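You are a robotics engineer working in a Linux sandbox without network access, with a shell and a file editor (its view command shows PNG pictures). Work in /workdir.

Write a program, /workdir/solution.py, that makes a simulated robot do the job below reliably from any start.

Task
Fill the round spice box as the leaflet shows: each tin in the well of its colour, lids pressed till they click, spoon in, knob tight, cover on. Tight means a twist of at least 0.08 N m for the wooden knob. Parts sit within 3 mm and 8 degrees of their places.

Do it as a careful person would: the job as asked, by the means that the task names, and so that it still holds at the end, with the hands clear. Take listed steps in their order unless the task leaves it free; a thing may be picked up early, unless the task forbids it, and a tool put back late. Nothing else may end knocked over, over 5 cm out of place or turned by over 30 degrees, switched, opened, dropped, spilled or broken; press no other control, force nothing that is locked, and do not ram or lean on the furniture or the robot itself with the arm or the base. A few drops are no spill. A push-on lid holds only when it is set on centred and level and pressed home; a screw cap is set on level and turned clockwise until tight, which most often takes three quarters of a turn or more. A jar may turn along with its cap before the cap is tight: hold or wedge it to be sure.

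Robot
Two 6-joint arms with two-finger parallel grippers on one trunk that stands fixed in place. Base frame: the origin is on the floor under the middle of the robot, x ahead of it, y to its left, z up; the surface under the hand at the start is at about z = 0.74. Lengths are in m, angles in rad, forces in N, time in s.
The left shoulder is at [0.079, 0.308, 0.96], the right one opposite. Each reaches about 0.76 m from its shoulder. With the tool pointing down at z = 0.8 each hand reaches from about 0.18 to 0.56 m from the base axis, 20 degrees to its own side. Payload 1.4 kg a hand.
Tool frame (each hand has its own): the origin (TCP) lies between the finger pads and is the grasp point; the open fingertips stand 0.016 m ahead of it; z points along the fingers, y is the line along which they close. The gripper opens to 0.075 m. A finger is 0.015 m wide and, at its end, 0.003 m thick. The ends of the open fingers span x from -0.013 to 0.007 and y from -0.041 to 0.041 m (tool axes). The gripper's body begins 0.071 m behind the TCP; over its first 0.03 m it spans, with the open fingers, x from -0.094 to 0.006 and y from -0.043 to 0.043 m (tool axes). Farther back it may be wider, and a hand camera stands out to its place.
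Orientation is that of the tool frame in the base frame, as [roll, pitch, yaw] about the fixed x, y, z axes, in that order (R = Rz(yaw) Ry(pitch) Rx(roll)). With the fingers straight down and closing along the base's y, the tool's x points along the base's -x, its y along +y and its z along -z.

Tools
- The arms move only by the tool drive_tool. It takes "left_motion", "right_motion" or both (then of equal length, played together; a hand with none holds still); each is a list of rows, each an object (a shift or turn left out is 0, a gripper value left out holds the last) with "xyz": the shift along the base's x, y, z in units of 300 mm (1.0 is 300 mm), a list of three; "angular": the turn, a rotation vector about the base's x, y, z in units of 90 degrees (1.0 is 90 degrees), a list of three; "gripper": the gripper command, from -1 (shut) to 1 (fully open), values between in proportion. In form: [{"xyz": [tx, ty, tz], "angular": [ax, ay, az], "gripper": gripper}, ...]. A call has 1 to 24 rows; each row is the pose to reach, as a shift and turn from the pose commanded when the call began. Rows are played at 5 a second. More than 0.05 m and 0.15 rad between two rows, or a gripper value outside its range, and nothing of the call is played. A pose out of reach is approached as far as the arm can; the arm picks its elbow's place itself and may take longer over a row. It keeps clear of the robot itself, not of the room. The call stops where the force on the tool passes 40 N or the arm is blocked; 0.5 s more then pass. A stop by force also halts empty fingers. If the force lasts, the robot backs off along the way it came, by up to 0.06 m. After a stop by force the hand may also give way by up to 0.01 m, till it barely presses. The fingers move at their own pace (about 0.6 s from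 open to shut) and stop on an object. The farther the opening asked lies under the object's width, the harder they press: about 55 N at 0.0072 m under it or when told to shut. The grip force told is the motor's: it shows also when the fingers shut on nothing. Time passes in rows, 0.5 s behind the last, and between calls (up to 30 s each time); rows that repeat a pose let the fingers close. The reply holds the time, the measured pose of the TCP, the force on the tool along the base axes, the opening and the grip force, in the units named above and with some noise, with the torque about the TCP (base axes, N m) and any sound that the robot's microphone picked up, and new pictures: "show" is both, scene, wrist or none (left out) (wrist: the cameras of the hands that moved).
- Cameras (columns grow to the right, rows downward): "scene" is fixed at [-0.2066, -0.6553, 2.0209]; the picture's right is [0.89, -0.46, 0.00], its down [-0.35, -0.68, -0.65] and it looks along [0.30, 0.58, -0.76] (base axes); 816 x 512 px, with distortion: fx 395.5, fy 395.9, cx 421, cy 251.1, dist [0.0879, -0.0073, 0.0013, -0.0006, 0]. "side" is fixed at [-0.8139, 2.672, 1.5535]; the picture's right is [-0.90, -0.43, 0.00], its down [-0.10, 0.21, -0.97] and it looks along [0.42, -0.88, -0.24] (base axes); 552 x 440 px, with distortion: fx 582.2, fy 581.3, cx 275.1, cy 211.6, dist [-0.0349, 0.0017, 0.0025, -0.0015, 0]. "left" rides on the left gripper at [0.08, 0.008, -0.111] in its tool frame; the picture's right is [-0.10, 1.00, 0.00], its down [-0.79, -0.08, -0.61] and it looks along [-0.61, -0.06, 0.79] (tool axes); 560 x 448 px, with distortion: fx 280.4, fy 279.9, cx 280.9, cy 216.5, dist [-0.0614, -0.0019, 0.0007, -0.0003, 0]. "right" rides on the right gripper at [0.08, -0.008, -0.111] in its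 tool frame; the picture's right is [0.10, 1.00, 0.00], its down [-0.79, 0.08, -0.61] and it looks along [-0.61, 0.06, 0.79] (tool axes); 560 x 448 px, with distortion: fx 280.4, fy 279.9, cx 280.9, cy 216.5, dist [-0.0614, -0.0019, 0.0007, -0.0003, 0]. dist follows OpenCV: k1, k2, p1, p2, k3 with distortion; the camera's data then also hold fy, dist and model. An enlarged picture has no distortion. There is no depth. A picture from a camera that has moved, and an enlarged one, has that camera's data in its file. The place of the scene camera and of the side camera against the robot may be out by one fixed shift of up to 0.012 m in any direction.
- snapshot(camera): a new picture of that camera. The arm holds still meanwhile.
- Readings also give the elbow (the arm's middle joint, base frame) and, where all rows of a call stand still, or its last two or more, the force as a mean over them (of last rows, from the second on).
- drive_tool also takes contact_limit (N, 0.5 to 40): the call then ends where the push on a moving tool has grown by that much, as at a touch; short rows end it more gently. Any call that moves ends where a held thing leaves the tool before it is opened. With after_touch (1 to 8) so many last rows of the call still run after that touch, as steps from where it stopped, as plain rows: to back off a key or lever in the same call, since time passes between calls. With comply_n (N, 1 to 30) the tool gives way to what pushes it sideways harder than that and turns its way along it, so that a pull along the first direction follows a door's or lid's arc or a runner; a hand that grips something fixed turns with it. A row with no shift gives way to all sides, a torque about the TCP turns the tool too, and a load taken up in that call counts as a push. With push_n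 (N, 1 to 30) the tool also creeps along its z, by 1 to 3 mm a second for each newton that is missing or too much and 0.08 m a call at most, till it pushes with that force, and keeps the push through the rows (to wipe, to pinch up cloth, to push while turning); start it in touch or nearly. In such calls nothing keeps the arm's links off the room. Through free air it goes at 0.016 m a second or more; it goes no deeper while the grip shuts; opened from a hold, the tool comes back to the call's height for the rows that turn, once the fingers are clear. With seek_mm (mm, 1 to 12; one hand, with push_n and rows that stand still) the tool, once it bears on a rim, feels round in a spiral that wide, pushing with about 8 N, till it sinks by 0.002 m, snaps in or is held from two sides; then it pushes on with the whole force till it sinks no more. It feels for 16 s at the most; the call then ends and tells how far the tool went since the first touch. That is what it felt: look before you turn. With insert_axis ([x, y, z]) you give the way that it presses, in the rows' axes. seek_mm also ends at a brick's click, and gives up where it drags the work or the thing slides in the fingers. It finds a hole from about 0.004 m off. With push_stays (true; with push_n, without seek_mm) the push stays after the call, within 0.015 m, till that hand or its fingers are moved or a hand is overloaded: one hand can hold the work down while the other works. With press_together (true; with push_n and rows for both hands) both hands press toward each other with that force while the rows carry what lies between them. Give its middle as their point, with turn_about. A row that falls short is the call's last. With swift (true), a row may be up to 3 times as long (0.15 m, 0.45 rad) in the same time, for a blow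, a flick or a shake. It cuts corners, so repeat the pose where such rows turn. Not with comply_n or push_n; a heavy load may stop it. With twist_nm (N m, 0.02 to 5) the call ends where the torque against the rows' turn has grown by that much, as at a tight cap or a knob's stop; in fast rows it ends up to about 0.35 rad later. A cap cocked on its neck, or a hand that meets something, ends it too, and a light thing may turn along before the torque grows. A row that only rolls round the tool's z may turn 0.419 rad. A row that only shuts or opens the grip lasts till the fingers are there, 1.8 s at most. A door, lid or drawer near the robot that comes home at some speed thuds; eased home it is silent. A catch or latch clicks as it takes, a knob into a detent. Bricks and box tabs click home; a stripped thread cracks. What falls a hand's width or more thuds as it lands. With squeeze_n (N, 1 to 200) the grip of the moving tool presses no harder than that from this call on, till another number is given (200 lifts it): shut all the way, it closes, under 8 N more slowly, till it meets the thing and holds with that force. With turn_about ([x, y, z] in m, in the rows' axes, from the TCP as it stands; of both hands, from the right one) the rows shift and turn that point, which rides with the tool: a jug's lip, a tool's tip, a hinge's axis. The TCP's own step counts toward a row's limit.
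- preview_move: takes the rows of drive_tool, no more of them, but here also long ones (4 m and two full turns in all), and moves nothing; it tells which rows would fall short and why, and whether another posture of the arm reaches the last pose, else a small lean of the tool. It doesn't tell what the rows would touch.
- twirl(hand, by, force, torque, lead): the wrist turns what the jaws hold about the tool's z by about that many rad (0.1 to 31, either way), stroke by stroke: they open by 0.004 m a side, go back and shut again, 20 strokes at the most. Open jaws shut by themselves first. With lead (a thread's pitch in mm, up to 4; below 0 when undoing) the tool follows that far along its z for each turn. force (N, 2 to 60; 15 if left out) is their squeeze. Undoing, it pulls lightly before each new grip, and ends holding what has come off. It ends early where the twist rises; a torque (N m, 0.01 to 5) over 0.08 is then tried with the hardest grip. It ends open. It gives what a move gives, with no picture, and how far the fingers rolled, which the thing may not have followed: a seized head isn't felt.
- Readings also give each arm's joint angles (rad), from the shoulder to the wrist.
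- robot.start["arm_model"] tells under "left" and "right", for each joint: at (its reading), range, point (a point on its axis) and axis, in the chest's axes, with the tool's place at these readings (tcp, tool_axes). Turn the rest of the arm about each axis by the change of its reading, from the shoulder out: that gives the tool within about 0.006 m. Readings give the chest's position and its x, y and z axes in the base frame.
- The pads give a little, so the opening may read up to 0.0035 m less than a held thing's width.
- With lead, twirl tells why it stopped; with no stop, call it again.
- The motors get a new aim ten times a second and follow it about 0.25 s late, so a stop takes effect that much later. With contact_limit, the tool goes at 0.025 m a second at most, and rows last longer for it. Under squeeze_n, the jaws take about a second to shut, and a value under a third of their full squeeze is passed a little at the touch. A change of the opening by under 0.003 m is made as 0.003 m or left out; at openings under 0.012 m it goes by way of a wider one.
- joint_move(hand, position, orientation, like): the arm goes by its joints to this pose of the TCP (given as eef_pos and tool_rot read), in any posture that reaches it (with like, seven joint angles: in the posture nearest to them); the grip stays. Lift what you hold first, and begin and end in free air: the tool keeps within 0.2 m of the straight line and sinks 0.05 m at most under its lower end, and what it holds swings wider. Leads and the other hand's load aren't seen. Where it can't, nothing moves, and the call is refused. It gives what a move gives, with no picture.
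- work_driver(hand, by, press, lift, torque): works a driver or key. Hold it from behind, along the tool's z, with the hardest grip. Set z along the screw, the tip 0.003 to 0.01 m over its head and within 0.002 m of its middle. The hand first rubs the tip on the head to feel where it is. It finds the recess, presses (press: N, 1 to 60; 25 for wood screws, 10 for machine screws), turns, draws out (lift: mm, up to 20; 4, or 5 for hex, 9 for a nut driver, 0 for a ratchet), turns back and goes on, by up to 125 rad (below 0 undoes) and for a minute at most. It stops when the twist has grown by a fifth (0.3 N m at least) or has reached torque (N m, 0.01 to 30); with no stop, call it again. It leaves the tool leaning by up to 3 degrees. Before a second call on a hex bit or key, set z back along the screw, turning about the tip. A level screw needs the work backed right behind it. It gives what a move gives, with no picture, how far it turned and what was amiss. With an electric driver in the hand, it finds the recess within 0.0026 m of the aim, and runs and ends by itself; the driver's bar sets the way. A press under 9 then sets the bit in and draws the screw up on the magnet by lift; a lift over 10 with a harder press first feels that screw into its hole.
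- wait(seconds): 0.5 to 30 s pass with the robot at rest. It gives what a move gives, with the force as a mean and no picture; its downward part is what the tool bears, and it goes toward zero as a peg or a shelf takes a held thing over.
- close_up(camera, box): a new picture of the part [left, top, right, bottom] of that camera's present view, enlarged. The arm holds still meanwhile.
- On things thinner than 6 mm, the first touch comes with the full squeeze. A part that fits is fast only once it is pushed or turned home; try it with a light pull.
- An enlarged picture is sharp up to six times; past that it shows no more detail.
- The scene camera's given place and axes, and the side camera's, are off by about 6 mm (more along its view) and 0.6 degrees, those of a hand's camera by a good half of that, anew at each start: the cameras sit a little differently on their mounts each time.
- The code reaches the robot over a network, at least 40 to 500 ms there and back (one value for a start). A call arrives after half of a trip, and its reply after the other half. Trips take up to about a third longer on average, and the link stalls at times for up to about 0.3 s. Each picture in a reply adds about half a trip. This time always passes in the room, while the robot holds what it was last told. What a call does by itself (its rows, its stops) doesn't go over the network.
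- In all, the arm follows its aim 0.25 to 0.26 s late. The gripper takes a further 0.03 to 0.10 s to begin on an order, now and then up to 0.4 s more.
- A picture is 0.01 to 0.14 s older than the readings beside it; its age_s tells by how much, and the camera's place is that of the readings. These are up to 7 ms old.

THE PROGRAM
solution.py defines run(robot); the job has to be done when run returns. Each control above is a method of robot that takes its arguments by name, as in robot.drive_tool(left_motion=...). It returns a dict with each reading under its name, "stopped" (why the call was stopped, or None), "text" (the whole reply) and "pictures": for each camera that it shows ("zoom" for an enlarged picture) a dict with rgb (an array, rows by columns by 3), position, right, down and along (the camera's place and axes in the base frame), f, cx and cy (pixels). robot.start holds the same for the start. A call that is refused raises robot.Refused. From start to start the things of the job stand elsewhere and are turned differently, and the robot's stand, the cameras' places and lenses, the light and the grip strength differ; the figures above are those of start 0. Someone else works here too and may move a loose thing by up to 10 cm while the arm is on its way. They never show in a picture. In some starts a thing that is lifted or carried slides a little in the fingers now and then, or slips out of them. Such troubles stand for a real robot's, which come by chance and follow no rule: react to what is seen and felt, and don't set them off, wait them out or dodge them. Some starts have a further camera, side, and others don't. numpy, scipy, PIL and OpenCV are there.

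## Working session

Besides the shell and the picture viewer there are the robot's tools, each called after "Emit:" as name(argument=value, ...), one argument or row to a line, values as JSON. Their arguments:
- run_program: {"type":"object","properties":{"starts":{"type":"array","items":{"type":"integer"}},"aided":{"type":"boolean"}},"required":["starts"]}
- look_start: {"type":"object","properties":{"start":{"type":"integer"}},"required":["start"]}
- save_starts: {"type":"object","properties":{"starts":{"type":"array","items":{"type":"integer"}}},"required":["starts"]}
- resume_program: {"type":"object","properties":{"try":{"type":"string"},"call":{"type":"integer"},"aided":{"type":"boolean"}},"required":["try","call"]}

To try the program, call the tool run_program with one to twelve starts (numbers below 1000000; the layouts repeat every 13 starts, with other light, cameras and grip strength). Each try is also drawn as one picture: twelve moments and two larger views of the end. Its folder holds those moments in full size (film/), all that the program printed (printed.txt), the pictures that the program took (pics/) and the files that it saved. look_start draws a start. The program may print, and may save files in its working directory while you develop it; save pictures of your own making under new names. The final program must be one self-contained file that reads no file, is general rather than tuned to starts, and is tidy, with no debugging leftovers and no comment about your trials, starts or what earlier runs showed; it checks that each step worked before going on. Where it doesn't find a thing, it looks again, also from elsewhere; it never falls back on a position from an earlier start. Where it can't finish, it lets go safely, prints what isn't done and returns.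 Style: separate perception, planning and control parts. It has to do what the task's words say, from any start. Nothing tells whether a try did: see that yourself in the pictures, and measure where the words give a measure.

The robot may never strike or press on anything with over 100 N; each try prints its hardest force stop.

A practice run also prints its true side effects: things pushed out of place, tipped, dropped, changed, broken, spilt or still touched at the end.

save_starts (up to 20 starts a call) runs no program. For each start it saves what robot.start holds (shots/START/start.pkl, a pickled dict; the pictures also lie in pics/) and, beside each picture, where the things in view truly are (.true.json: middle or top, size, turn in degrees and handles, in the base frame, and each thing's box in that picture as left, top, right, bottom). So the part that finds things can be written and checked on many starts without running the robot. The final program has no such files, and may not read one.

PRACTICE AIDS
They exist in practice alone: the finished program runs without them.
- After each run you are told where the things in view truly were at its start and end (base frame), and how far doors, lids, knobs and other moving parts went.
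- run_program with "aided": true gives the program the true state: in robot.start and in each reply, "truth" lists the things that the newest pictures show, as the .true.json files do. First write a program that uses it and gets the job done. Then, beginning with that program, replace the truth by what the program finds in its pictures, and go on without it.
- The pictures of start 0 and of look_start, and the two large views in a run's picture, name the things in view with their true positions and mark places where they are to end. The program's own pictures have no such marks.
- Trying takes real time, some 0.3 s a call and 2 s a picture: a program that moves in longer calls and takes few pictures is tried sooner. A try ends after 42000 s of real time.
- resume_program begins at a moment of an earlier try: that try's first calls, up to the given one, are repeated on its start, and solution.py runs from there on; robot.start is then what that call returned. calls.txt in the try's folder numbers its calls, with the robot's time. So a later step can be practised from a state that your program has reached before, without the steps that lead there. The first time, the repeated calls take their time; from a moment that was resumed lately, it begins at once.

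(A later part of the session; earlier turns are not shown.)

```bash
cd /workdir && ls && ls src dev runs 2>/dev/null && wc -l src/*.py && cat src/00_head.py src/10_shapes.py
```

```text
dev
pics
runs
shots
solution.py
src
start0
v
dev:
aimlog.py
base.py
boxfit.py
build.py
cal.py
chain.py
ed.py
ev.py
fing.py
fric.py
hook.py
kin.py
lib.py
log.py
map.py
meas.py
mont.py
pics.py
plans.py
plant.pkl
plant.py
play.py
refine.py
stiff.py
vis.py
x_body.py
x_dither.py
x_job.py
x_knob.py
x_rest.py
x_survey.py

runs:
002_start0
003_start0
004_start0
005_start0
006_start0
007_start0
008_start0
008_start2
009_start0
009_start10
009_start8
010_start0
011_start12
011_start2
011_start5
011_start8
012_start12
012_start2
012_start8
013_start0
014_start0
015_start0
016_start0
017_start0
018_start0
019_start0
019_start1
020_start1

src:
00_head.py
10_shapes.py
20_fit.py
22_find.py
30_plan.py
40_arm.py
45_crew.py
50_job.py
  100 src/00_head.py
  228 src/10_shapes.py
  291 src/20_fit.py
  200 src/22_find.py
  353 src/30_plan.py
  245 src/40_arm.py
  179 src/45_crew.py
  348 src/50_job.py
 1944 total
"""Fill the round spice box: tins, lids, spoon, knob, cover.

The file has four parts.  Geometry holds the known shapes of the parts and of the robot.
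Perception finds those shapes in the hand cameras' pictures.  Planning chooses hands, grasps
and paths.  Control moves the soft arms, and does and checks each step of the job.
"""
import math
from dataclasses import dataclass
from functools import cache, cached_property, partial
from itertools import product

import cv2
import numpy as np
from scipy.optimize import least_squares, linear_sum_assignment
from scipy.spatial import ConvexHull
from scipy.spatial.transform import Rotation

MM = 0.001
DEG = np.pi / 180
UP = np.array([0.0, 0.0, 1.0])


# ======================================================================================
# Geometry
# ======================================================================================

def turn(vector):
    """Rotation matrix of a rotation vector."""
    return cv2.Rodrigues(np.array(vector, float))[0]


def turn_of(matrix):
    """Rotation vector of a rotation matrix."""
    return Rotation.from_matrix(matrix).as_rotvec()


def turn_between(a, b):
    """Shortest rotation vector that takes the unit vector a to b."""
    axis = np.cross(a, b)
    return axis / max(np.linalg.norm(axis), 1e-12) * np.arctan2(np.linalg.norm(axis), a @ b)


def wrap(angle):
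    return (angle + np.pi) % (2 * np.pi) - np.pi


def heading(vector):
    return np.arctan2(vector[1], vector[0])


def level(angle):
    """Horizontal unit vector of that heading."""
    return np.array([np.cos(angle), np.sin(angle), 0.0])


def apart(a, b):
    """Horizontal distance."""
    return np.hypot(a[0] - b[0], a[1] - b[1])


class Pose:
    """A rigid frame with origin p and axes R."""

    def __init__(self, p=(0.0, 0.0, 0.0), R=np.eye(3)):
        self.p, self.R = np.array(p, float), np.array(R, float)

    def __matmul__(self, other):
        return Pose(self.p + self.R @ other.p, self.R @ other.R)

    def inverse(self):
        return Pose(-self.p @ self.R, self.R.T)

    def place(self, points):
        return np.asarray(points) @ self.R.T + self.p

    def local(self, points):
        return (np.asarray(points) - self.p) @ self.R

    def moved(self, shift, rotation=(0.0, 0.0, 0.0)):
        """Shifted, and turned about its own origin."""
        return Pose(self.p + shift, turn(rotation) @ self.R)

    def raised(self, height):
        return Pose(self.p + height * UP, self.R)

    def toward(self, other, share):
        return self.moved(share * (other.p - self.p), share * turn_of(other.R @ self.R.T))

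    @property
    def axis(self):
        return self.R[:, 2]

    @property
    def lean(self):
        return np.arccos(np.clip(self.R[2, 2], -1, 1))

    @property
    def yaw(self):
        return heading(self.R[:, 0])


def table(rows, columns):
    """Rows of lengths in mm as an array in m."""
    return np.array(rows, float).reshape(-1, columns) * MM


class Shape:
    """A kind of part, in a frame at the middle of its foot with z up.  Lengths are given in mm.

    solids, clear: opaque and clear tubes (x, y, inner radius, outer radius, bottom, top)
    rings: level circles that show as edges (x, y, radius, z)
    walls: upright cylinders whose sides show as edges (x, y, radius, bottom, top)
    ovals: upright ellipses that face along y (half width, half height, y, z)
    """

    def __init__(self, name, solids, rings, walls=(), clear=(), ovals=(), has_yaw=False):
        self.name, self.has_yaw = name, has_yaw
        self.solids = table(solids, 6)
        self.bulk = np.vstack([self.solids, table(clear, 6)])
        self.rings, self.walls, self.ovals = table(rings, 4), table(walls, 5), table(ovals, 4)
        self.radius = np.max(np.hypot(*self.bulk[:, :2].T) + self.bulk[:, 3])
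        self.height = self.bulk[:, 5].max()

    def edges(self, eye, spacing):
        """Points on the edges as seen from eye, and the edges' directions there."""
        points, along = [], []
        loops = [((x, y, z), r * np.eye(3)[:2]) for x, y, r, z in self.rings]
        loops += [((0, y, z), np.array([(a, 0, 0), (0, 0, b)])) for a, b, y, z in self.ovals]
        for centre, axes in loops:
            count = max(12, int(2 * np.pi * axes.max() / spacing))
            angle = 2 * np.pi * np.arange(count) / count
            points.append(centre + np.c_[np.cos(angle), np.sin(angle)] @ axes)
            along.append(np.c_[-np.sin(angle), np.cos(angle)] @ axes / axes.max())
        for x, y, radius, bottom, top in self.walls:
            to_eye = eye - (x, y, 0)
            spread = np.arccos(min(1.0, radius / max(np.hypot(*to_eye[:2]), 1e-6)))
            count = max(2, int((top - bottom) / spacing))
            heights = bottom + (top - bottom) * (np.arange(count) + 0.5) / count
            for side in (-1, 1) if spread > 0.3 else ():
                foot = (x, y, 0) + radius * level(heading(to_eye) + side * spread)
                points.append(foot + heights[:, None] * UP)
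                along.append(np.tile(UP, (count, 1)))
        return np.vstack(points), np.vstack(along)

    @cached_property
    def skin(self):
        """Points on the outside, for checks of clearance."""
        points = []
        for x, y, _, radius, bottom, top in self.bulk:
            angle = np.linspace(0, 2 * np.pi, int(8 + radius / (1.5 * MM)), endpoint=False)
            points += [np.c_[x + radius * np.cos(angle), y + radius * np.sin(angle), z + 0 * angle]
                       for z in (bottom, top)]
        return np.vstack(points)


WELLS = [(0.0, 0.0)] + [tuple(58 * level(a * DEG)[:2]) for a in range(30, 360, 60)]
SPOON_HOLE = (-75.5, 0.0)

BOX = Shape(
    "box",
    solids=[(0, 0, 0, 94.5, 0, 6), (0, 0, 84, 95, 0, 22), (0, 0, 85, 88.5, 0, 29.7),
            (*SPOON_HOLE, 5.5, 12, 0, 29)]
    + [(*w, 25.5, 32, 0, 28.5) for w in WELLS] + [(*w, 27, 31, 0, 30) for w in WELLS],
    rings=[(0, 0, 94.4, 0), (0, 0, 94.8, 21.9), (0, 0, 88.55, 21.95), (0, 0, 88.45, 29.65),
           (*SPOON_HOLE, 5, 28.5), (*SPOON_HOLE, 6.6, 30)]
    + [(*w, r, z) for w in WELLS for r, z in ((25.45, 28.45), (27, 30), (23, 6.3))],
    walls=[(0, 0, 95, 0, 22)], has_yaw=True)
TIN = Shape(
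    "tin",
    solids=[(0, 0, 23.2, 25, 0, 41.8), (0, 0, 0, 24, 0, 28)],
    rings=[(0, 0, 24.6, 41.8), (0, 0, 23.2, 41.85), (0, 0, 24.95, 0.7)],
    walls=[(0, 0, 25, 1, 41)])
LID = Shape(
    "lid",
    solids=[(0, 0, 0, 7.5, 8, 20.5), (0, 0, 0, 6, 8, 22)], clear=[(0, 0, 0, 25.5, 0, 8)],
    rings=[(0, 0, 25.5, 8), (0, 0, 25.5, 5), (0, 0, 20.5, 0), (0, 0, 7.5, 8.05),
           (0, 0, 7.47, 20.45), (0, 0, 6, 22)],
    walls=[(0, 0, 7.45, 8, 20.5)])
KNOB = Shape(
    "knob",
    solids=[(0, 0, 0, 11.6, 0, 16), (0, 0, 0, 15, 15.8, 26), (0, 0, 0, 11, 26, 30)],
    rings=[(0, 0, 11.5, 0.2), (0, 0, 15, 15.9), (0, 0, 15, 25.9), (0, 0, 11, 30)],
    walls=[(0, 0, 11.6, 0, 15), (0, 0, 15, 16, 26)])
COVER = Shape(
    "cover",
    solids=[(0, 0, 91.2, 95, 0, 49.5), (0, 0, 0, 9, 49.5, 50.7), (0, 0, 0, 2.7, 49.5, 61.7)],
    clear=[(0, 0, 0, 91, 46, 49.5)],
    rings=[(0, 0, 95, 0.3), (0, 0, 94.8, 49.4), (0, 0, 91.2, 49.7), (0, 0, 89.8, 0.6),
           (0, 0, 8.95, 50.7), (0, 0, 3, 51.1), (0, 0, 1.9, 61.7)],
    walls=[(0, 0, 95, 0, 49), (0, 0, 2.95, 51, 61)])
HOLDER = Shape(
    "spoon holder",
    solids=[(0, 0, 5.3, 15, 0, 19.8), (0, 0, 0, 4, 0, 42)],
    rings=[(0, 0, 15, 0), (0, 0, 14.7, 19.9), (0, 0, 5.2, 19.6)],
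    walls=[(0, 0, 15, 0, 20)])
SPOON = Shape(
    "spoon",
    solids=[(0, 0, 0, 4.5, 0, 40)], clear=[(0, 0, 0, 8, 40, 59)],
    rings=[(0, 0, 4.2, 0.3)], walls=[(0, 0, 4.53, 1, 37)],
    ovals=[(7.25, 8.5, 2.3, 50.1), (8.16, 10.25, 1.8, 49.5)], has_yaw=True)
LEAFLET = Shape(
    "leaflet", rings=[],
    solids=[(x, y, 0, 24, 0, top) for x, top in ((18, 90), (48, 200), (80, 300))
            for y in range(-195, 196, 30)])
PARTS = {COVER: 1, TIN: 7, HOLDER: 1, KNOB: 1, LID: 7}    # what is to be found, large things first

# Where parts belong, each in the frame of what takes it.
WELL_SEATS = [Pose(np.r_[well, 6] * MM) for well in WELLS]
LID_SEAT = Pose(37 * MM * UP)
SPOON_SEAT = Pose(np.r_[SPOON_HOLE, 6] * MM, turn(90 * DEG * UP))
KNOB_SEAT = Pose(51 * MM * UP)
COVER_SEAT = Pose(22 * MM * UP)


@dataclass(eq=False)
class Thing:
    """A part and where it is believed to be."""
    shape: Shape
    pose: Pose
    name: str = ""
    colour: np.ndarray = None
    seat: "Thing" = None        # what it has been fitted to
    lost: bool = False          # it is no longer where it was believed to be
    bad_grips: tuple = ()       # hands and tilts with which it could not be reached

    def __str__(self):
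        return self.name or self.shape.name

    def tubes(self, rows):
        """The given tubes of its shape where they stand, taken as upright."""
        bottom = self.pose.place(rows[:, [0, 1, 4]])
        top = self.pose.place(rows[:, [0, 1, 5]])
        return np.c_[(bottom[:, :2] + top[:, :2]) / 2, rows[:, 2:4], bottom[:, 2], top[:, 2]]


# The gripper, in the tool frame.  A finger is given by cuts across it: z, x of its far edge, and
# its thickness; its edge on the camera's side is straight.
FINGER_FRONT = 6.5 * MM
FINGER_CUTS = table([(16, -6, 2.7), (-12, -30, 7.4), (-30, -46, 15), (-42, -62, 21), (-53, -94, 27),
                     (-71, -94, 30)], 3)
FINGER_OUTLINE = table([(6.5, 14.9, -30), (6.5, 7.4, -12.2), (6, 2.7, 15.6), (6, 0, 15.6),
                        (-5.6, -0.15, 15.3), (-27, 0.3, -9.6)], 3)
PALM = table([(-94, 6, -43, 43, -95, -71), (-72, -14, -30, 30, -200, -95)], 6)
CAMERA_ARM = table([(-14, 70, -14, 14, -119, -107), (66, 92, -20, 20, -126, -99)], 6)
LENS = np.array([0.081, 0.0, -0.111])
PINCH = np.array([1.5, 0.0, 10.0]) * MM     # the point between the pads that holds a part
OPEN = 75 * MM
DOWN = np.diag([-1.0, 1.0, -1.0])


def finger_corners(width, side, cuts):
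    return np.array([(x, side * (width / 2 + y), z) for z, far, thick in cuts
                     for x in (FINGER_FRONT, far) for y in (0, thick)])


@cache
def gripper_hulls(width):
    """The gripper as convex pieces, each as the planes that bound it."""
    pieces = [finger_corners(width, side, cuts) for side in (-1, 1)
              for cuts in (FINGER_CUTS[:2], FINGER_CUTS[1:4], FINGER_CUTS[3:])]
    pieces += [list(product(*block.reshape(3, 2))) for block in PALM]
    return [np.unique(ConvexHull(piece).equations.round(6), axis=0) for piece in pieces]


@cache
def gripper_skin(width):
    """Points on the gripper's outside: those of the fingertips, and those of the rest."""
    points = []
    for z in np.r_[16:-10:-4, -14:-72:-8] * MM:
        far, thick = (np.interp(-z, -FINGER_CUTS[:, 0], FINGER_CUTS[:, k]) for k in (1, 2))
        for x in np.linspace(far, FINGER_FRONT, 5 if z > -10 * MM else 8):
            points += [(x, side * (width / 2 + y), z) for side in (-1, 1) for y in (0, thick)]
    for block in np.vstack([PALM, CAMERA_ARM]):
        points += product(*(np.linspace(a, b, 2 + int((b - a) / (25 * MM)))
                            for a, b in block.reshape(3, 2)))
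    return np.array(points)


# The arms.  Joints: heading, shoulder, elbow, wrist pitch, wrist yaw, roll.
ARM_BASE = {"left": np.array([0.06, 0.3, 0.96]), "right": np.array([0.06, -0.3, 0.96])}
SHOULDER, UPPER_ARM, FOREARM, WRIST, ELBOW_CRANK = 0.02, 0.264, 0.2523, 0.0741, 0.2402
TCP_FROM_WRIST = np.array([0.044, 0.0, 0.166])
JOINT_LOW = np.array([-2.5, -1.536, ELBOW_CRANK, -1.536, -1.536, -2.059])
JOINT_HIGH = np.array([2.5, 2.059, 3.054, 1.536, 1.536, 2.059])
JOINT_RESERVE = np.array([5, 5, 17, 5, 5, 6]) * DEG
STAND_FRONT, STAND_SIDE, STAND_TOP, POST = 0.166, 0.45, 0.86, 0.063     # with the berth they need
COUNTER = 0.74


def arm_chain(hand, q):
    """A point on each joint's axis, the axes, and the pose of the tool."""
    out, side = level(q[0]), level(q[0] + np.pi / 2)
    points = [ARM_BASE[hand], ARM_BASE[hand] + SHOULDER * out]
    pitch = q[1] + q[2] + q[3]
    for length, angle in ((UPPER_ARM, q[1]), (FOREARM, q[1] + q[2] - ELBOW_CRANK), (WRIST, pitch)):
        points.append(points[-1] + length * (np.sin(angle) * out + np.cos(angle) * UP))
    wrist = turn(pitch * side) @ turn(q[0] * UP)
    R = wrist @ turn((q[4], 0, 0)) @ turn(q[5] * UP)
    return (np.array(points + points[-1:]), np.array([UP, side, side, side, wrist[:, 0], R[:, 2]]),
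            Pose(points[-1] + R @ TCP_FROM_WRIST, R))


def forward(hand, q):
    return arm_chain(hand, q)[2]


def jacobian(hand, q, point):
    """Shift of a point that rides with the tool, and its turn, for each joint."""
    points, axes, _ = arm_chain(hand, q)
    return np.vstack([np.cross(axes, point - points).T, axes.T])


def inverse(hand, pose):
    """Joint angles for a tool pose; beyond the reach, those of the stretched arm."""
    x, y, z = pose.p - pose.R @ TCP_FROM_WRIST - ARM_BASE[hand]
    course = math.atan2(y, x)
    out = math.cos(course) * pose.R[0] + math.sin(course) * pose.R[1]
    side = math.cos(course) * pose.R[1] - math.sin(course) * pose.R[0]
    pitch = math.atan2(out[2], pose.R[2, 2]) % (2 * np.pi)
    r = math.hypot(x, y) - SHOULDER - WRIST * math.sin(pitch)
    z -= WRIST * math.cos(pitch)
    cosine = (r * r + z * z - UPPER_ARM ** 2 - FOREARM ** 2) / (2 * UPPER_ARM * FOREARM)
    bend = math.acos(max(-1.0, min(1.0, cosine)))
    shoulder = math.atan2(r, z) - math.atan2(FOREARM * math.sin(bend),
                                             UPPER_ARM + FOREARM * math.cos(bend))
    elbow = bend + ELBOW_CRANK
    return np.array([course, shoulder, elbow, pitch - shoulder - elbow,
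                     -math.asin(max(-1.0, min(1.0, side[2]))), math.atan2(side[0], side[1])])
```

```bash
cd /workdir && cat src/30_plan.py
```

```text
# ======================================================================================
# Planning
# ======================================================================================

class Trouble(Exception):
    """A step did not work."""


class Scene:
    """What is known of the counter."""

    def __init__(self):
        self.floor = COUNTER
        self.things = []
        self.views = []     # wide pictures of the counter
        self.vacated = []   # places where parts stood level
        self.last_loss = None

    def without(self, *left_out):
        """The things whose place is known, but for these."""
        return [thing for thing in self.things
                if thing not in left_out and not (thing.seat or thing).lost]

    def apart_from(self, part):
        return self.without() if part is None else self.without(part, *self.fitted(part))

    def of(self, shape):
        return [thing for thing in self.without() if thing.shape is shape]

    def loose(self, shape):
        return [thing for thing in self.of(shape) if thing.seat is None]

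    def count(self, shape):
        """How many of a kind have been seen, lost ones too."""
        return sum(thing.shape is shape for thing in self.things)

    def fitted(self, base):
        return [thing for thing in self.things if thing.seat is base]

    @property
    def box(self):
        return self.things[0]

    def obstacles(self, left_out=None):
        tubes = [thing.tubes(thing.shape.bulk) for thing in self.apart_from(left_out)]
        return Obstacles(np.vstack([np.zeros((0, 6)), *tubes]), self.floor)

    def explains(self, shape, pose):
        """Whether a known thing is where that shape is thought to be seen."""
        return any(apart(pose.p, thing.pose.p) < max(thing.shape.radius + shape.radius - 0.02, 0.02)
                   for thing in self.without(*self.of(LEAFLET)))

    def enter(self, found):
        """Adds a part that was seen, or takes it for a known one that was moved there."""
        if any(apart(found.pose.p, thing.pose.p) < 0.03 for thing in self.of(found.shape)):
            return
        kind = [thing for thing in self.things if thing.shape is found.shape]
        movable = [thing for thing in kind if thing.seat is None]
        if found.shape is LID or len(kind) < PARTS[found.shape]:
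            self.things.append(found)
            if found.shape is TIN:
                for tin, name in zip(kind + [found], name_colours([t.colour for t in kind + [found]])):
                    tin.name = name
        elif found.shape is TIN and movable:
            gaps = colour_gaps([found.colour], [tin.colour for tin in movable])[0]
            self.move(movable[gaps.argmin()], found.pose)
        elif movable:
            self.move(movable[0], found.pose)

    def lose(self, thing):
        thing.lost, self.last_loss = True, thing.pose.p

    def take_up(self, thing):
        if thing.pose.lean < 2 * DEG and thing.seat is None and thing.pose.p[2] < COUNTER + 15 * MM:
            self.vacated.append(thing.pose.p)
        thing.seat = None

    def move(self, thing, pose):
        """Gives a thing a new pose; what is fitted to it goes along."""
        for part in self.fitted(thing):
            part.pose = pose @ thing.pose.inverse() @ part.pose
        thing.pose, thing.lost = pose, False

    def free_spots(self, thing):
        """Flat places where a part can be put down for a new grip, each with how rough it looks."""
        centre = self.box.pose.p[:2]
        places = grid(centre - (0.18, 0.55), centre + (0.2, 0.55), 0.02, COUNTER + 3 * MM)
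        rough = np.r_[roughness(self.views, places), np.full(len(self.vacated), 0.04)]
        places = np.vstack([places, *self.vacated])
        tubes = self.obstacles(thing).tubes
        gaps = (apart(places.T[:, :, None], tubes.T) - tubes[:, 3]).min(1)
        keep = (gaps > max(thing.shape.radius, 0.025) + 0.017) & (rough < 0.16)
        return places[keep], rough[keep]


class Obstacles:
    """Upright tubes on the counter, the counter and the robot's own stand."""

    def __init__(self, tubes, floor):
        self.tubes, self.floor = tubes, floor

    def gaps(self, points):
        x, y, z = points.T
        stand = np.maximum.reduce([x - STAND_FRONT, np.abs(y) - STAND_SIDE, z - STAND_TOP])
        posts = apart((x, np.abs(y)), ARM_BASE["left"]) - POST
        gaps = np.minimum.reduce([z - self.floor, stand, posts])
        low = np.flatnonzero(z < self.tubes[:, 5].max(initial=0) + 0.03)
        if len(low):
            middle = points[low].mean(0)
            span = apart(points[low].T, middle).max() + 0.03
            near = self.tubes[apart(self.tubes.T, middle) < span + self.tubes[:, 3]]
            radius = np.hypot(x[low, None] - near[:, 0], y[low, None] - near[:, 1])
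            beside = np.maximum(radius - near[:, 3], near[:, 2] - radius)
            gaps[low] = np.minimum(gaps[low], np.maximum(beside, z[low, None] - near[:, 5])
                                   .min(1, initial=1.0))
        return gaps

    def room(self, tool, width, load=None):
        """The least gap to the gripper and its load.  Far from the fingertips, gaps count less."""
        skin = gripper_skin(round(width, 3))
        room = np.min(self.gaps(tool.place(skin)) - 0.09 * np.maximum(0, -10 * MM - skin[:, 2]))
        return room if load is None else min(room, self.gaps(tool.place(load)).min())


def joint_room(hand, pose):
    """How far (rad) the arm is from its limits at that pose; below zero if it can't get there."""
    q = inverse(hand, pose)
    room = np.minimum(q - JOINT_LOW, JOINT_HIGH - q) - JOINT_RESERVE
    wrist = pose.p - pose.R @ TCP_FROM_WRIST
    return min(room.min(), 10 * (apart(wrist, ARM_BASE[hand]) - 0.09))


def tool_axes(azimuth, tilt):
    """Fingers down, then tilted toward the azimuth, with the camera on the side they come from."""
    return turn(azimuth * UP) @ turn((0, -tilt, 0)) @ DOWN


def sweep(hand, start, goal, tuck=0.0):
    """Poses on an arc round the arm's base, on which the hand turns the way that its joints allow.
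    Midway, the arc is drawn in by the tuck."""
    ends = []
    for pose in (start, goal):
        offset = pose.p - ARM_BASE[hand]
        course = inverse(hand, pose)[0]
        azimuth = course + wrap(heading(pose.R[:, 1]) - np.pi / 2 - course)
        ends.append((np.array([heading(offset), np.hypot(*offset[:2]), offset[2], azimuth]),
                     Pose(R=turn(-azimuth * UP) @ pose.R)))
    (a, lean_a), (b, lean_b) = ends
    count = 2 + int(np.abs((b - a) * (25, 50, 50, 6)).sum() + 60 * tuck)
    poses = []
    for share in np.linspace(0, 1, count):
        course, radius, z, azimuth = a + share * (b - a)
        radius -= tuck * np.sin(np.pi * share)
        poses.append(Pose(ARM_BASE[hand] + radius * level(course) + z * UP,
                          turn(azimuth * UP) @ lean_a.toward(lean_b, share).R))
    return poses


def line(start, goal):
    count = 2 + int(np.linalg.norm(goal.p - start.p) / 0.01)
    return [start.toward(goal, share) for share in np.linspace(0, 1, count)]


def spin(hand, start, pivot, angle, obstacles):
    """Poses that turn the tool about the upright through a point, by the angle or as far as it can."""
    poses = [start]
    for turned in np.linspace(0, angle, 2 + int(abs(angle) / (5 * DEG)))[1:]:
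        pose = Pose(pivot, turn(turned * UP)) @ Pose(-pivot) @ start
        if (joint_room(hand, pose) < min(0, joint_room(hand, poses[-1]))
                or obstacles.room(pose, 50 * MM) < 8 * MM):
            break
        poses.append(pose)
    return poses


def steadied(path):
    """A path of joint angles with the same end, but without the slightest turns back."""
    path = np.array(path)
    for k in range(len(path) - 2, -1, -1):
        path[k] = np.clip(path[k + 1], path[k] - 0.25 * DEG, path[k] + 0.25 * DEG)
    return path


def route(hand, start, goal, obstacles, width, load=None):
    """The lowest clear way between two poses, in legs: up, across and down."""
    best_merit, best = -9 * MM, None
    for rise, tuck in sorted(product(np.arange(0, 0.22, 0.01), (0, 0.05, 0.11)), key=sum):
        height = min(start.p[2], goal.p[2]) + rise
        first, last = (pose.raised(max(0, height - pose.p[2])) for pose in (start, goal))
        across, merit = sweep(hand, first, last, tuck), 0.0
        for k in np.argsort(np.arange(len(across)) * 0.618 % 1):
            reach = joint_room(hand, across[k]) + 3 * DEG if k else np.inf
            merit = min(merit, 0.1 * reach, obstacles.room(across[k], width, load) - 14 * MM)
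            if merit <= best_merit:
                break
        else:
            best_merit, best = merit, (line(start, first), across, line(last, goal))
        if best_merit == 0:
            break
    if best is None:
        raise Trouble(f"no clear way for the {hand} arm")
    return [leg for leg in best if leg is best[1] or abs(leg[0].p[2] - leg[-1].p[2]) > 0]


def stance(hand, course, radius):
    """A tool pose high above the counter; the course counts outward on the arm's own side."""
    course *= np.sign(ARM_BASE[hand][1])
    return Pose(ARM_BASE[hand] + radius * level(course) + 0.02 * UP,
                tool_axes(course, 8 * DEG if radius > 0.3 else 0))


def viewpoints(hand, target, distances, obstacles, turns=(0, -35, 35, -70, 70), asides=(0,)):
    """Tool poses in reach from which the camera sees the target beyond the fingertips."""
    course = heading(target - ARM_BASE[hand])
    for distance, twist, tilt, aside in product(distances, turns, (10, 0, 20, 30, -12, 40), asides):
        R = tool_axes(course + twist * DEG, tilt * DEG)
        sight = np.array([-0.27, aside, 1.0])
        pose = Pose(target - R @ (LENS + distance * sight / np.linalg.norm(sight)), R)
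        if joint_room(hand, pose) > 2 * DEG and obstacles.room(pose, OPEN) > 25 * MM:
            yield pose


def spread_out(hand, poses, count):
    """Some of the poses whose joint angles differ much, in an order that keeps the way short."""
    joints = np.array([inverse(hand, pose) for pose in poses]) * (1.5, 1, 1, 1, 1.5, 0.6)
    gaps = np.linalg.norm(joints[:, None] - joints, axis=2)
    chosen = [0]
    while len(chosen) < min(count, len(poses)):
        chosen.append(int(gaps[chosen].min(0).argmax()))
    order = [chosen.pop(0)]
    while chosen:
        order.append(chosen.pop(int(gaps[order[-1], chosen].argmin())))
    return [poses[k] for k in order]


TILTS = np.array([15, 8, 22, 0, 28, -10, 34, -20, -30, 40, 46, 51, 55]) * DEG
REACHING, RELEASING = 16 * MM, 7 * MM   # how much wider than a part the fingers open


@dataclass
class Hold:
    """How a kind of part is gripped and fitted."""
    height: float       # of the pinch over the part's foot
    width: float        # across the pinch
    squeeze: float
    weight: float
    depth: float        # how far the part goes into its seat
    hover: float        # how high over its seat it is brought first
    lean: float = 2 * DEG   # how level it has to go in
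    yaws: tuple = tuple(np.arange(0, 360, 10) * DEG)    # turns about its axis to grip it at
    tilts: tuple = tuple(TILTS[TILTS < 35 * DEG])       # tilts to fit it at


HOLDS = {TIN: Hold(34 * MM, 50 * MM, 35, 0.6, 24 * MM, 48 * MM),
         LID: Hold(17.5 * MM, 15 * MM, 200, 0.2, 5 * MM, 29 * MM),
         SPOON: Hold(53 * MM, 16 * MM, 25, 0.0, 24 * MM, 48 * MM, yaws=(90 * DEG, 270 * DEG)),
         KNOB: Hold(21 * MM, 30 * MM, 30, 0.1, 11 * MM, 35 * MM, tilts=(0.0,)),
         COVER: Hold(72 * MM, 30 * MM, 200, 2.0, 8 * MM, 58 * MM, lean=1.2 * DEG)}


def pinched(shape, tilt):
    """The pose in the tool frame of a part that is held with that tilt."""
    R = tool_axes(0, tilt).T
    return Pose(PINCH - R @ (HOLDS[shape].height * UP), R)


def best_tool(hand, hold, pose, in_hand, obstacles, play, near=None):
    """The best tool pose that holds a part at that pose, up to a yaw, and its merit."""
    best_merit, best = -np.inf, None
    for yaw in hold.yaws:
        tool = pose @ Pose(R=turn(yaw * UP)) @ in_hand.inverse()
        reach = min(joint_room(hand, tool),
                    joint_room(hand, tool.raised(max(hold.hover, 0.04))) + 3 * DEG)
        if reach < 0:
            continue
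        joints = inverse(hand, tool) / DEG
        merit = 0.4 * min(reach / DEG, 12) + 0.07 * min(joints[2] - 58, 0) - 0.03 * sum(abs(joints[4:]))
        if near is not None:
            merit -= 0.1 * np.linalg.norm(turn_of(tool.R @ near.R.T)) / DEG
        if merit + 9 > best_merit:
            room = obstacles.room(tool.raised(6 * MM), hold.width + play) / MM
            merit += min(room, 9) - 2 * max(0, 4 - room)
            if room > 1 and merit > best_merit:
                best_merit, best = merit, tool
    return best_merit, best


def plan_grip(scene, thing, seat):
    """The hand and tilt to take a part with, and the spot to regrip it at if no grip suits both
    where it is and its seat."""
    hold, obstacles = HOLDS[thing.shape], scene.obstacles(thing)
    obstacles.floor = min(obstacles.floor, thing.pose.p[2])

    def merits(pose, grips, play):
        rated = {(hand, tilt): best_tool(hand, hold, pose, pinched(thing.shape, tilt), obstacles, play)[0]
                 for hand, tilt in grips}
        return {grip: merit for grip, merit in rated.items() if merit > -np.inf}

    def best_of(first, second):
        return max(((first[grip] + second[grip] - 0.008 * (grip[1] / DEG - 13) ** 2, grip)
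                    for grip in first if grip in second), default=(-np.inf, None))

    taking = merits(thing.pose, product(ARM_BASE, TILTS), REACHING)
    taking = {grip: merit - 8 * thing.bad_grips.count(grip) for grip, merit in taking.items()}
    fitting = merits(seat, product(ARM_BASE, hold.tilts), RELEASING)
    if not taking or not fitting:
        raise Trouble(f"the {thing} or its seat is out of reach")
    if grip := best_of(taking, fitting)[1]:
        return *grip, None
    places, rough = scene.free_spots(thing)
    costs = 60 * rough + 8 * (apart(places.T, thing.pose.p) + apart(places.T, seat.p))
    options = []
    for k in np.argsort(costs):
        spot = Pose(places[k], turn(thing.pose.yaw * UP))
        merit, grip = best_of(taking, merits(spot, taking, REACHING))
        onward = best_of(merits(spot, fitting, REACHING), fitting)[0] if grip else -np.inf
        if onward > -np.inf:
            options.append((merit + onward - costs[k], (*grip, spot)))
        if len(options) == 6:
            break
    if not options:
        raise Trouble(f"no spot to regrip the {thing} at")
    return max(options, key=lambda option: option[0])[1]


def resting_place(scene, hand, thing, in_hand):
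    """The nearest flat spot where that hand can put down what it holds."""
    places, rough = scene.free_spots(thing)
    obstacles = scene.obstacles(thing)
    for k in np.argsort(60 * rough + 16 * apart(places.T, thing.pose.p)):
        spot = Pose(places[k], turn(thing.pose.yaw * UP))
        if best_tool(hand, HOLDS[thing.shape], spot, in_hand, obstacles, REACHING)[0] > 3:
            return spot
    raise Trouble(f"no spot to put the {thing} down")


def best_steps(effect, error, doubts):
    """The joint steps that best remove an error, given how unsure each joint's steps are.

    effect and error are in units of the tolerance."""
    best_cost, best = error @ error, np.zeros(6)
    for used in product(*[(False, True) if np.isfinite(doubt) else (False,) for doubt in doubts]):
        used = np.array(used)
        if used.any():
            part, step = effect[:, used], np.zeros(6)
            step[used] = np.linalg.solve(part.T @ part + np.eye(used.sum()) / (4 * DEG) ** 2,
                                         part.T @ error)
            cost = (np.sum((error - effect @ step) ** 2) + np.sum((part * doubts[used]) ** 2)
                    + np.sum((0.2 * effect * step) ** 2))
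            if cost < best_cost:
                best_cost, best = cost, step
    return best
```

```bash
cd /workdir && cat src/50_job.py
```

```text
PRESSES = (12, 18, 24, 30, 35, 35)  # rising forces with which a lid is pressed until it clicks
TIGHT = 0.14                        # twist beyond that of the loose knob, well over what is asked
FILLING = (0, 1, 6, 2, 5, 3, 4)     # the order of the wells


class Job:
    """The steps of the job."""

    def __init__(self, robot):
        self.crew = Crew(robot)
        self.scene = self.crew.scene
        self.wells = []     # the spice of each well
        self.troubles = Trouble, robot.Refused
        self.patience = 8  # how many more tries may fail

    # ---- taking and putting down

    def find(self, shape, name=None):
        """A loose part of that kind, at best one that is held; it is searched for if none is known."""
        def known():
            return [part for part in self.scene.loose(shape) if name in (None, part.name)
                    and (shape is not TIN or self.scene.count(TIN) == PARTS[TIN])]

        if not self.crew.search(known):
            raise Trouble(f"no {name or shape.name} is to be seen")
        return min(known(), key=lambda part: (self.crew.holder(part) is None,
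                                              apart(part.pose.p, self.scene.box.pose.p)))

    def fetch(self, thing, seat):
        """Takes a part with a grip that suits its seat.  Returns the arm that holds it."""
        for _ in range(4):
            if arm := self.crew.holder(thing):
                return arm
            hand, tilt, spot = plan_grip(self.scene, thing, seat)
            note("plan", thing, hand, tilt / DEG, spot)  #D
            arm = self.crew.arms[hand]
            try:
                self.reach(arm, thing, pinched(thing.shape, tilt))
            except Stopped:
                thing.bad_grips += (hand, tilt),
                raise
            self.close_on(arm, thing)
            self.scene.take_up(thing)
            arm.move(arm.pose.raised(28 * MM))
            if spot is not None:
                self.set_down(arm, spot)
        raise Trouble(f"no grip on the {thing} suits its seat")

    def tool_for(self, arm, thing, pose, in_hand, play, near=None):
        obstacles = self.scene.obstacles(thing)
        obstacles.floor = min(obstacles.floor, pose.p[2])
        tool = best_tool(arm.hand, HOLDS[thing.shape], pose, in_hand, obstacles, play, near)[1]
        if tool is None:
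            raise Trouble(f"no room for the {arm.hand} hand with the {thing}")
        return tool

    def reach(self, arm, thing, in_hand):
        """Brings the open fingers round a part."""
        hold = HOLDS[thing.shape]
        arm.open(hold.width + REACHING)
        grasp = self.tool_for(arm, thing, thing.pose, in_hand, REACHING)
        for _ in range(3):
            planned = grasp
            self.crew.travel(arm, grasp.raised(max(64 * MM - hold.height, 32 * MM)))
            self.crew.inspect(arm, thing)
            grasp = self.tool_for(arm, thing, thing.pose, in_hand, REACHING, planned)
            if np.linalg.norm(turn_of(grasp.R @ planned.R.T)) < 20 * DEG:
                break
        above = grasp.raised(24 * MM)
        arm.follow([line(arm.pose, above), line(above, grasp)], 0.06)
        arm.settle(grasp, PINCH, (2.5 * MM, 3 * DEG, 10 * DEG))

    def close_on(self, arm, thing, effort=1.0):
        hold = HOLDS[thing.shape]
        arm.grip(0, effort * hold.squeeze)
        note("gripped", arm.hand, arm.width, arm.pose, thing)  #D
        if abs(arm.width - hold.width + 1.5 * MM) > 3.5 * MM:
            arm.grip(hold.width + REACHING)
            raise Trouble(f"the fingers did not close on the {thing}")
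        in_hand = arm.pose.inverse() @ thing.pose
        in_hand.p[1] -= in_hand.place(hold.height * UP)[1]
        arm.load, arm.in_hand = thing, in_hand

    def release(self, arm, play):
        thing = arm.load
        arm.bear()
        self.scene.move(thing, arm.pose @ arm.in_hand)
        arm.load = None
        arm.grip(HOLDS[thing.shape].width + play)

    def set_down(self, arm, spot):
        thing = arm.load
        tool = self.tool_for(arm, thing, spot, arm.in_hand, REACHING)
        self.crew.travel(arm, tool.raised(18 * MM))
        arm.move(tool.raised(-11 * MM), 0.03, free=False)
        self.release(arm, REACHING)
        arm.move(arm.pose.raised(28 * MM))

    # ---- fitting

    def sight(self, arm, base, seat, shift):
        """Measures the held part and what takes it.  Returns the seat's pose."""
        thing, scene = arm.load, self.scene
        guess = arm.pose @ arm.in_hand
        skins = [pose.place(thing.shape.skin) for pose in (guess, base.pose @ seat)]
        view = arm.look_at(np.vstack(skins), 30 * MM)
        scene.move(thing, guess)
        held = fit_held(view, thing, scene.without(thing))
        note("held", view, thing, held)  #D
        if held.match < 0.42:
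            raise Trouble(f"the {thing} is not seen in the hand")
        scene.move(thing, held.pose)
        arm.in_hand = arm.pose.inverse() @ held.pose
        self.crew.measure(view, base, shift)
        return base.pose @ seat

    def line_up(self, arm, base, seat):
        """Brings the held part just over its seat, and into the seat's mouth.  Returns the tool pose
        that takes it home."""
        thing, hold = arm.load, HOLDS[arm.load.shape]
        for _ in range(3):
            tool = self.tool_for(arm, thing, base.pose @ seat, arm.in_hand, RELEASING)
            self.crew.travel(arm, tool.raised(hold.hover), 0.2)
            planned = arm.in_hand
            pose = self.sight(arm, base, seat, 4 * MM)
            if np.linalg.norm(arm.in_hand.p - planned.p) < 4 * MM and arm.in_hand.axis @ planned.axis > 0.995:
                break

        def tool_over(height):
            held = arm.pose @ arm.in_hand
            R = pose.R if thing.shape.has_yaw else turn(turn_between(held.axis, pose.axis)) @ held.R
            return Pose(pose.place(height * UP), R) @ arm.in_hand.inverse()

        for step in range(14):
            foot = arm.pose.place(arm.in_hand.p)
            gap = pose.local(foot)[2] - hold.depth
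            tolerance = np.array([0.85 * MM, hold.lean, 6 * DEG]) * (1 + 0.1 * step)
            if not MM < gap < 12 * MM or apart(foot, pose.p) > 8 * MM:
                swing = jacobian(arm.hand, arm.joints, foot)[:3, 1]
                arm.move(tool_over(hold.depth).moved(5 * MM * swing / swing[2]), 0.04)
            elif arm.correct(tool_over(hold.depth), arm.in_hand.p, tolerance, dipping=True):
                arm.heard = ""
                arm.dip(gap + min(hold.depth, 7 * MM))
                note("dipped", pose.local(arm.pose.place(arm.in_hand.p)) / MM)  #D
                return tool_over(0)
            pose = self.sight(arm, base, seat, 1.5 * MM)
        raise Trouble(f"the {thing} could not be lined up")

    def leave_in(self, arm, base, seat):
        """Lets go of a part that was put in, and checks it against its seat."""
        thing, scene = arm.load, self.scene
        self.release(arm, RELEASING)
        arm.move(arm.pose.raised(28 * MM))
        scene.move(thing, base.pose @ seat)
        view = arm.look_at(thing.pose.place(thing.shape.skin), 40 * MM)
        self.crew.measure(view, base, 2.5 * MM)
        scene.move(thing, base.pose @ seat)
        fit = fit_seated(view, thing, HOLDS[thing.shape].depth, scene.without(thing))
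        note("seated", view, thing, fit)  #D
        if not sits(fit, thing.pose):
            scene.move(thing, fit.pose)
            if fit.match < SURE:
                scene.lose(thing)
            raise Trouble(f"the {thing} does not sit in its place")
        thing.seat = base

    def press(self, arm, forces):
        """Presses the held part down, ever harder until it clicks.  Tells whether it did."""
        for force in forces:
            if "snap" not in arm.heard:
                arm.bear(force, arm.in_hand.p)
                note("pressed", force, arm.heard, arm.readings[f"{arm.hand}_contact_force"])  #D
        return "snap" in arm.heard

    def screw(self, arm, cover, angle, force, parts):
        """Turns the held knob clockwise, bearing down so that the cover stays.  Yields the twist
        after each part of the stroke."""
        stroke = spin(arm.hand, arm.pose, arm.pose.place(arm.in_hand.p), -angle,
                      self.scene.obstacles(cover))
        ends = np.linspace(0, len(stroke) - 1, parts + 1).round().astype(int)
        for first, last in zip(ends, ends[1:]):
            if last > first:
                arm.follow([stroke[first:last + 1]], 0.14, False, force)
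                note("screw", force, arm.twist)  #D
                yield arm.twist

    def wind_back(self, arm, knob, cover):
        """Lets go of the knob, turns the open hand back round it, and measures how high it stands."""
        scene = self.scene
        self.release(arm, 20 * MM)
        tool = Pose(knob.pose.p, turn((arm.pose.yaw + np.pi) * UP)) @ pinched(KNOB, 0).inverse()
        arm.follow([[arm.pose, *spin(arm.hand, tool, knob.pose.p, 4.5, scene.obstacles(cover))]], 0.14)
        view = arm.look()
        fit = fit_loose(view, KNOB, knob.pose, [], 3 * MM)
        under = fit_loose(view, COVER, cover.pose, [knob], 3 * MM)
        offset = (under.pose @ KNOB_SEAT).local(fit.pose.p)
        note("knob", view, fit, under, offset / MM)  #D
        if under.match < 0.5:
            scene.lose(cover)
            raise Trouble("the cover is not where it was")
        cover.pose, knob.pose = under.pose, fit.pose
        if fit.match < 0.5 or np.hypot(*offset[:2]) > 3 * MM:
            knob.seat, knob.lost = None, fit.match < 0.5
            raise Trouble("the knob is not on its stud")
        return offset[2]

    # ---- the steps

    def look_round(self):
        self.wells = self.crew.calibrate()
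        self.crew.survey()

    def put_tin(self, well):
        box, seat = self.scene.box, WELL_SEATS[well]
        arm = self.fetch(self.find(TIN, self.wells[well]), box.pose @ seat)
        arm.move(self.line_up(arm, box, seat).raised(-3 * MM), 0.04, free=False)
        self.leave_in(arm, box, seat)

    def put_lid(self, well):
        box, seat = self.scene.box, WELL_SEATS[well] @ LID_SEAT
        arm = self.fetch(self.find(LID), box.pose @ seat)
        self.line_up(arm, box, seat)
        if not self.press(arm, PRESSES):
            raise Trouble("the lid did not click")
        self.leave_in(arm, box, seat)

    def put_spoon(self):
        scene, box = self.scene, self.scene.box
        if not scene.count(SPOON):
            holder = self.find(HOLDER)
            scene.things.append(Thing(SPOON, Pose(holder.pose.p, SPOON_SEAT.R), seat=holder))
        if not self.crew.search(lambda: scene.of(SPOON)):
            raise Trouble("the spoon is not to be seen")
        arm = self.fetch(scene.of(SPOON)[0], box.pose @ SPOON_SEAT)
        arm.move(self.line_up(arm, box, SPOON_SEAT).raised(-1 * MM), 0.04, free=False)
        self.leave_in(arm, box, SPOON_SEAT)

    def put_knob(self):
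        scene, cover = self.scene, self.find(COVER)
        if scene.fitted(cover):
            knob, = scene.fitted(cover)
            arm = self.crew.arms[plan_grip(scene, knob, knob.pose)[0]]
            self.reach(arm, knob, pinched(KNOB, 0))
            self.close_on(arm, knob)
        else:
            knob = self.find(KNOB)
            arm = self.fetch(knob, cover.pose @ KNOB_SEAT)
            self.line_up(arm, cover, KNOB_SEAT)
            knob.seat = cover
        loose, strained, effort = [[0.1], [0.1], [0.1]], 0, 1.0
        for _ in range(20):
            twists = []
            for twist, usual in zip(self.screw(arm, cover, 4.5, 7 * effort, 3), loose):
                twists.append(twist)
                strained = strained + 1 if twist > np.median(usual) + TIGHT else 0
                if strained >= 2:
                    break
            height = self.wind_back(arm, knob, cover)
            if strained >= 2 and height < MM:
                return arm.move(arm.pose.raised(28 * MM))
            if height > 0.5 * MM:
                strained = 0
                for twist, usual in zip(twists, loose):
                    usual.append(twist)
            elif height < -0.2 * MM:
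                effort = min(effort + 0.2, 1.8)
            self.close_on(arm, knob, effort)
        raise Trouble("the knob does not get tight")

    def put_cover(self):
        box, cover = self.scene.box, self.find(COVER)
        arm = self.fetch(cover, box.pose @ COVER_SEAT)
        arm.move(self.line_up(arm, box, COVER_SEAT).raised(-2 * MM), 0.03, free=False)
        self.press(arm, (8, 16))
        next(self.screw(arm, cover, 8 * DEG, 5, 1), None)
        self.leave_in(arm, box, COVER_SEAT)

    # ---- the whole

    def recover(self, keep):
        """Brings the working hand clear after a trouble.  It keeps its load, or else puts it down."""
        scene = self.scene
        for arm in self.crew.arms.values():
            if arm in self.crew.parked and arm.load is None:
                continue
            arm.bear()
            if arm.load is not None and arm.is_empty:
                scene.move(arm.load, arm.pose @ arm.in_hand)
                scene.lose(arm.load)
                arm.load = None
            elif arm.load is not None and arm.load.seat is not None:
                self.release(arm, REACHING)
            self.crew.back_off(arm)
            if arm.load is not None and not keep:
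                self.set_down(arm, resting_place(scene, arm.hand, arm.load, arm.in_hand))

    def attempt(self, step):
        """Does a step, with further tries if need be.  Tells whether it is done."""
        for keep in (True, False, True, False)[:self.patience]:
            try:
                for base in self.scene.things:
                    if base.lost and base.shape in (BOX, COVER):
                        self.crew.relocate(base)
                step()
                checkpoint(self)  #D
                return True
            except self.troubles as trouble:
                print(f"Trouble: {trouble}.")
                self.patience -= 1
                note("trouble", str(trouble))  #D
            try:
                self.recover(keep)
            except self.troubles as trouble:
                print(f"Trouble while recovering: {trouble}.")
                note("trouble", str(trouble))  #D
        return False

    def stages(self):
        """The steps by name, in stages; within a stage their order is free."""
        return [{"finding the parts": self.look_round},
                {f"the tin of well {well + 1}": partial(self.put_tin, well) for well in FILLING},
                {f"the lid of well {well + 1}": partial(self.put_lid, well) for well in FILLING},
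                {"the spoon": self.put_spoon}, {"the knob": self.put_knob}, {"the cover": self.put_cover}]

    def work(self, stages):
        """Does the stages in their order.  Returns the names of the steps that are not done."""
        for k, stage in enumerate(stages):
            for _ in range(2):
                stage = {name: step for name, step in stage.items() if not self.attempt(step)}
            if stage:
                return [name for rest in (stage, *stages[k + 1:]) for name in rest]
        return []

    def clear_hands(self):
        for arm in self.crew.arms.values():
            try:
                if arm.load is not None:
                    self.recover(keep=False)
                self.crew.park(arm)
            except self.troubles as trouble:
                print(f"Trouble while clearing the hands: {trouble}.")


def run(robot):
    job = Job(robot)
    undone = job.work(job.stages())
    job.clear_hands()
    print(f"Not done: {', '.join(undone)}." if undone else "The spice box is filled and covered.")
```

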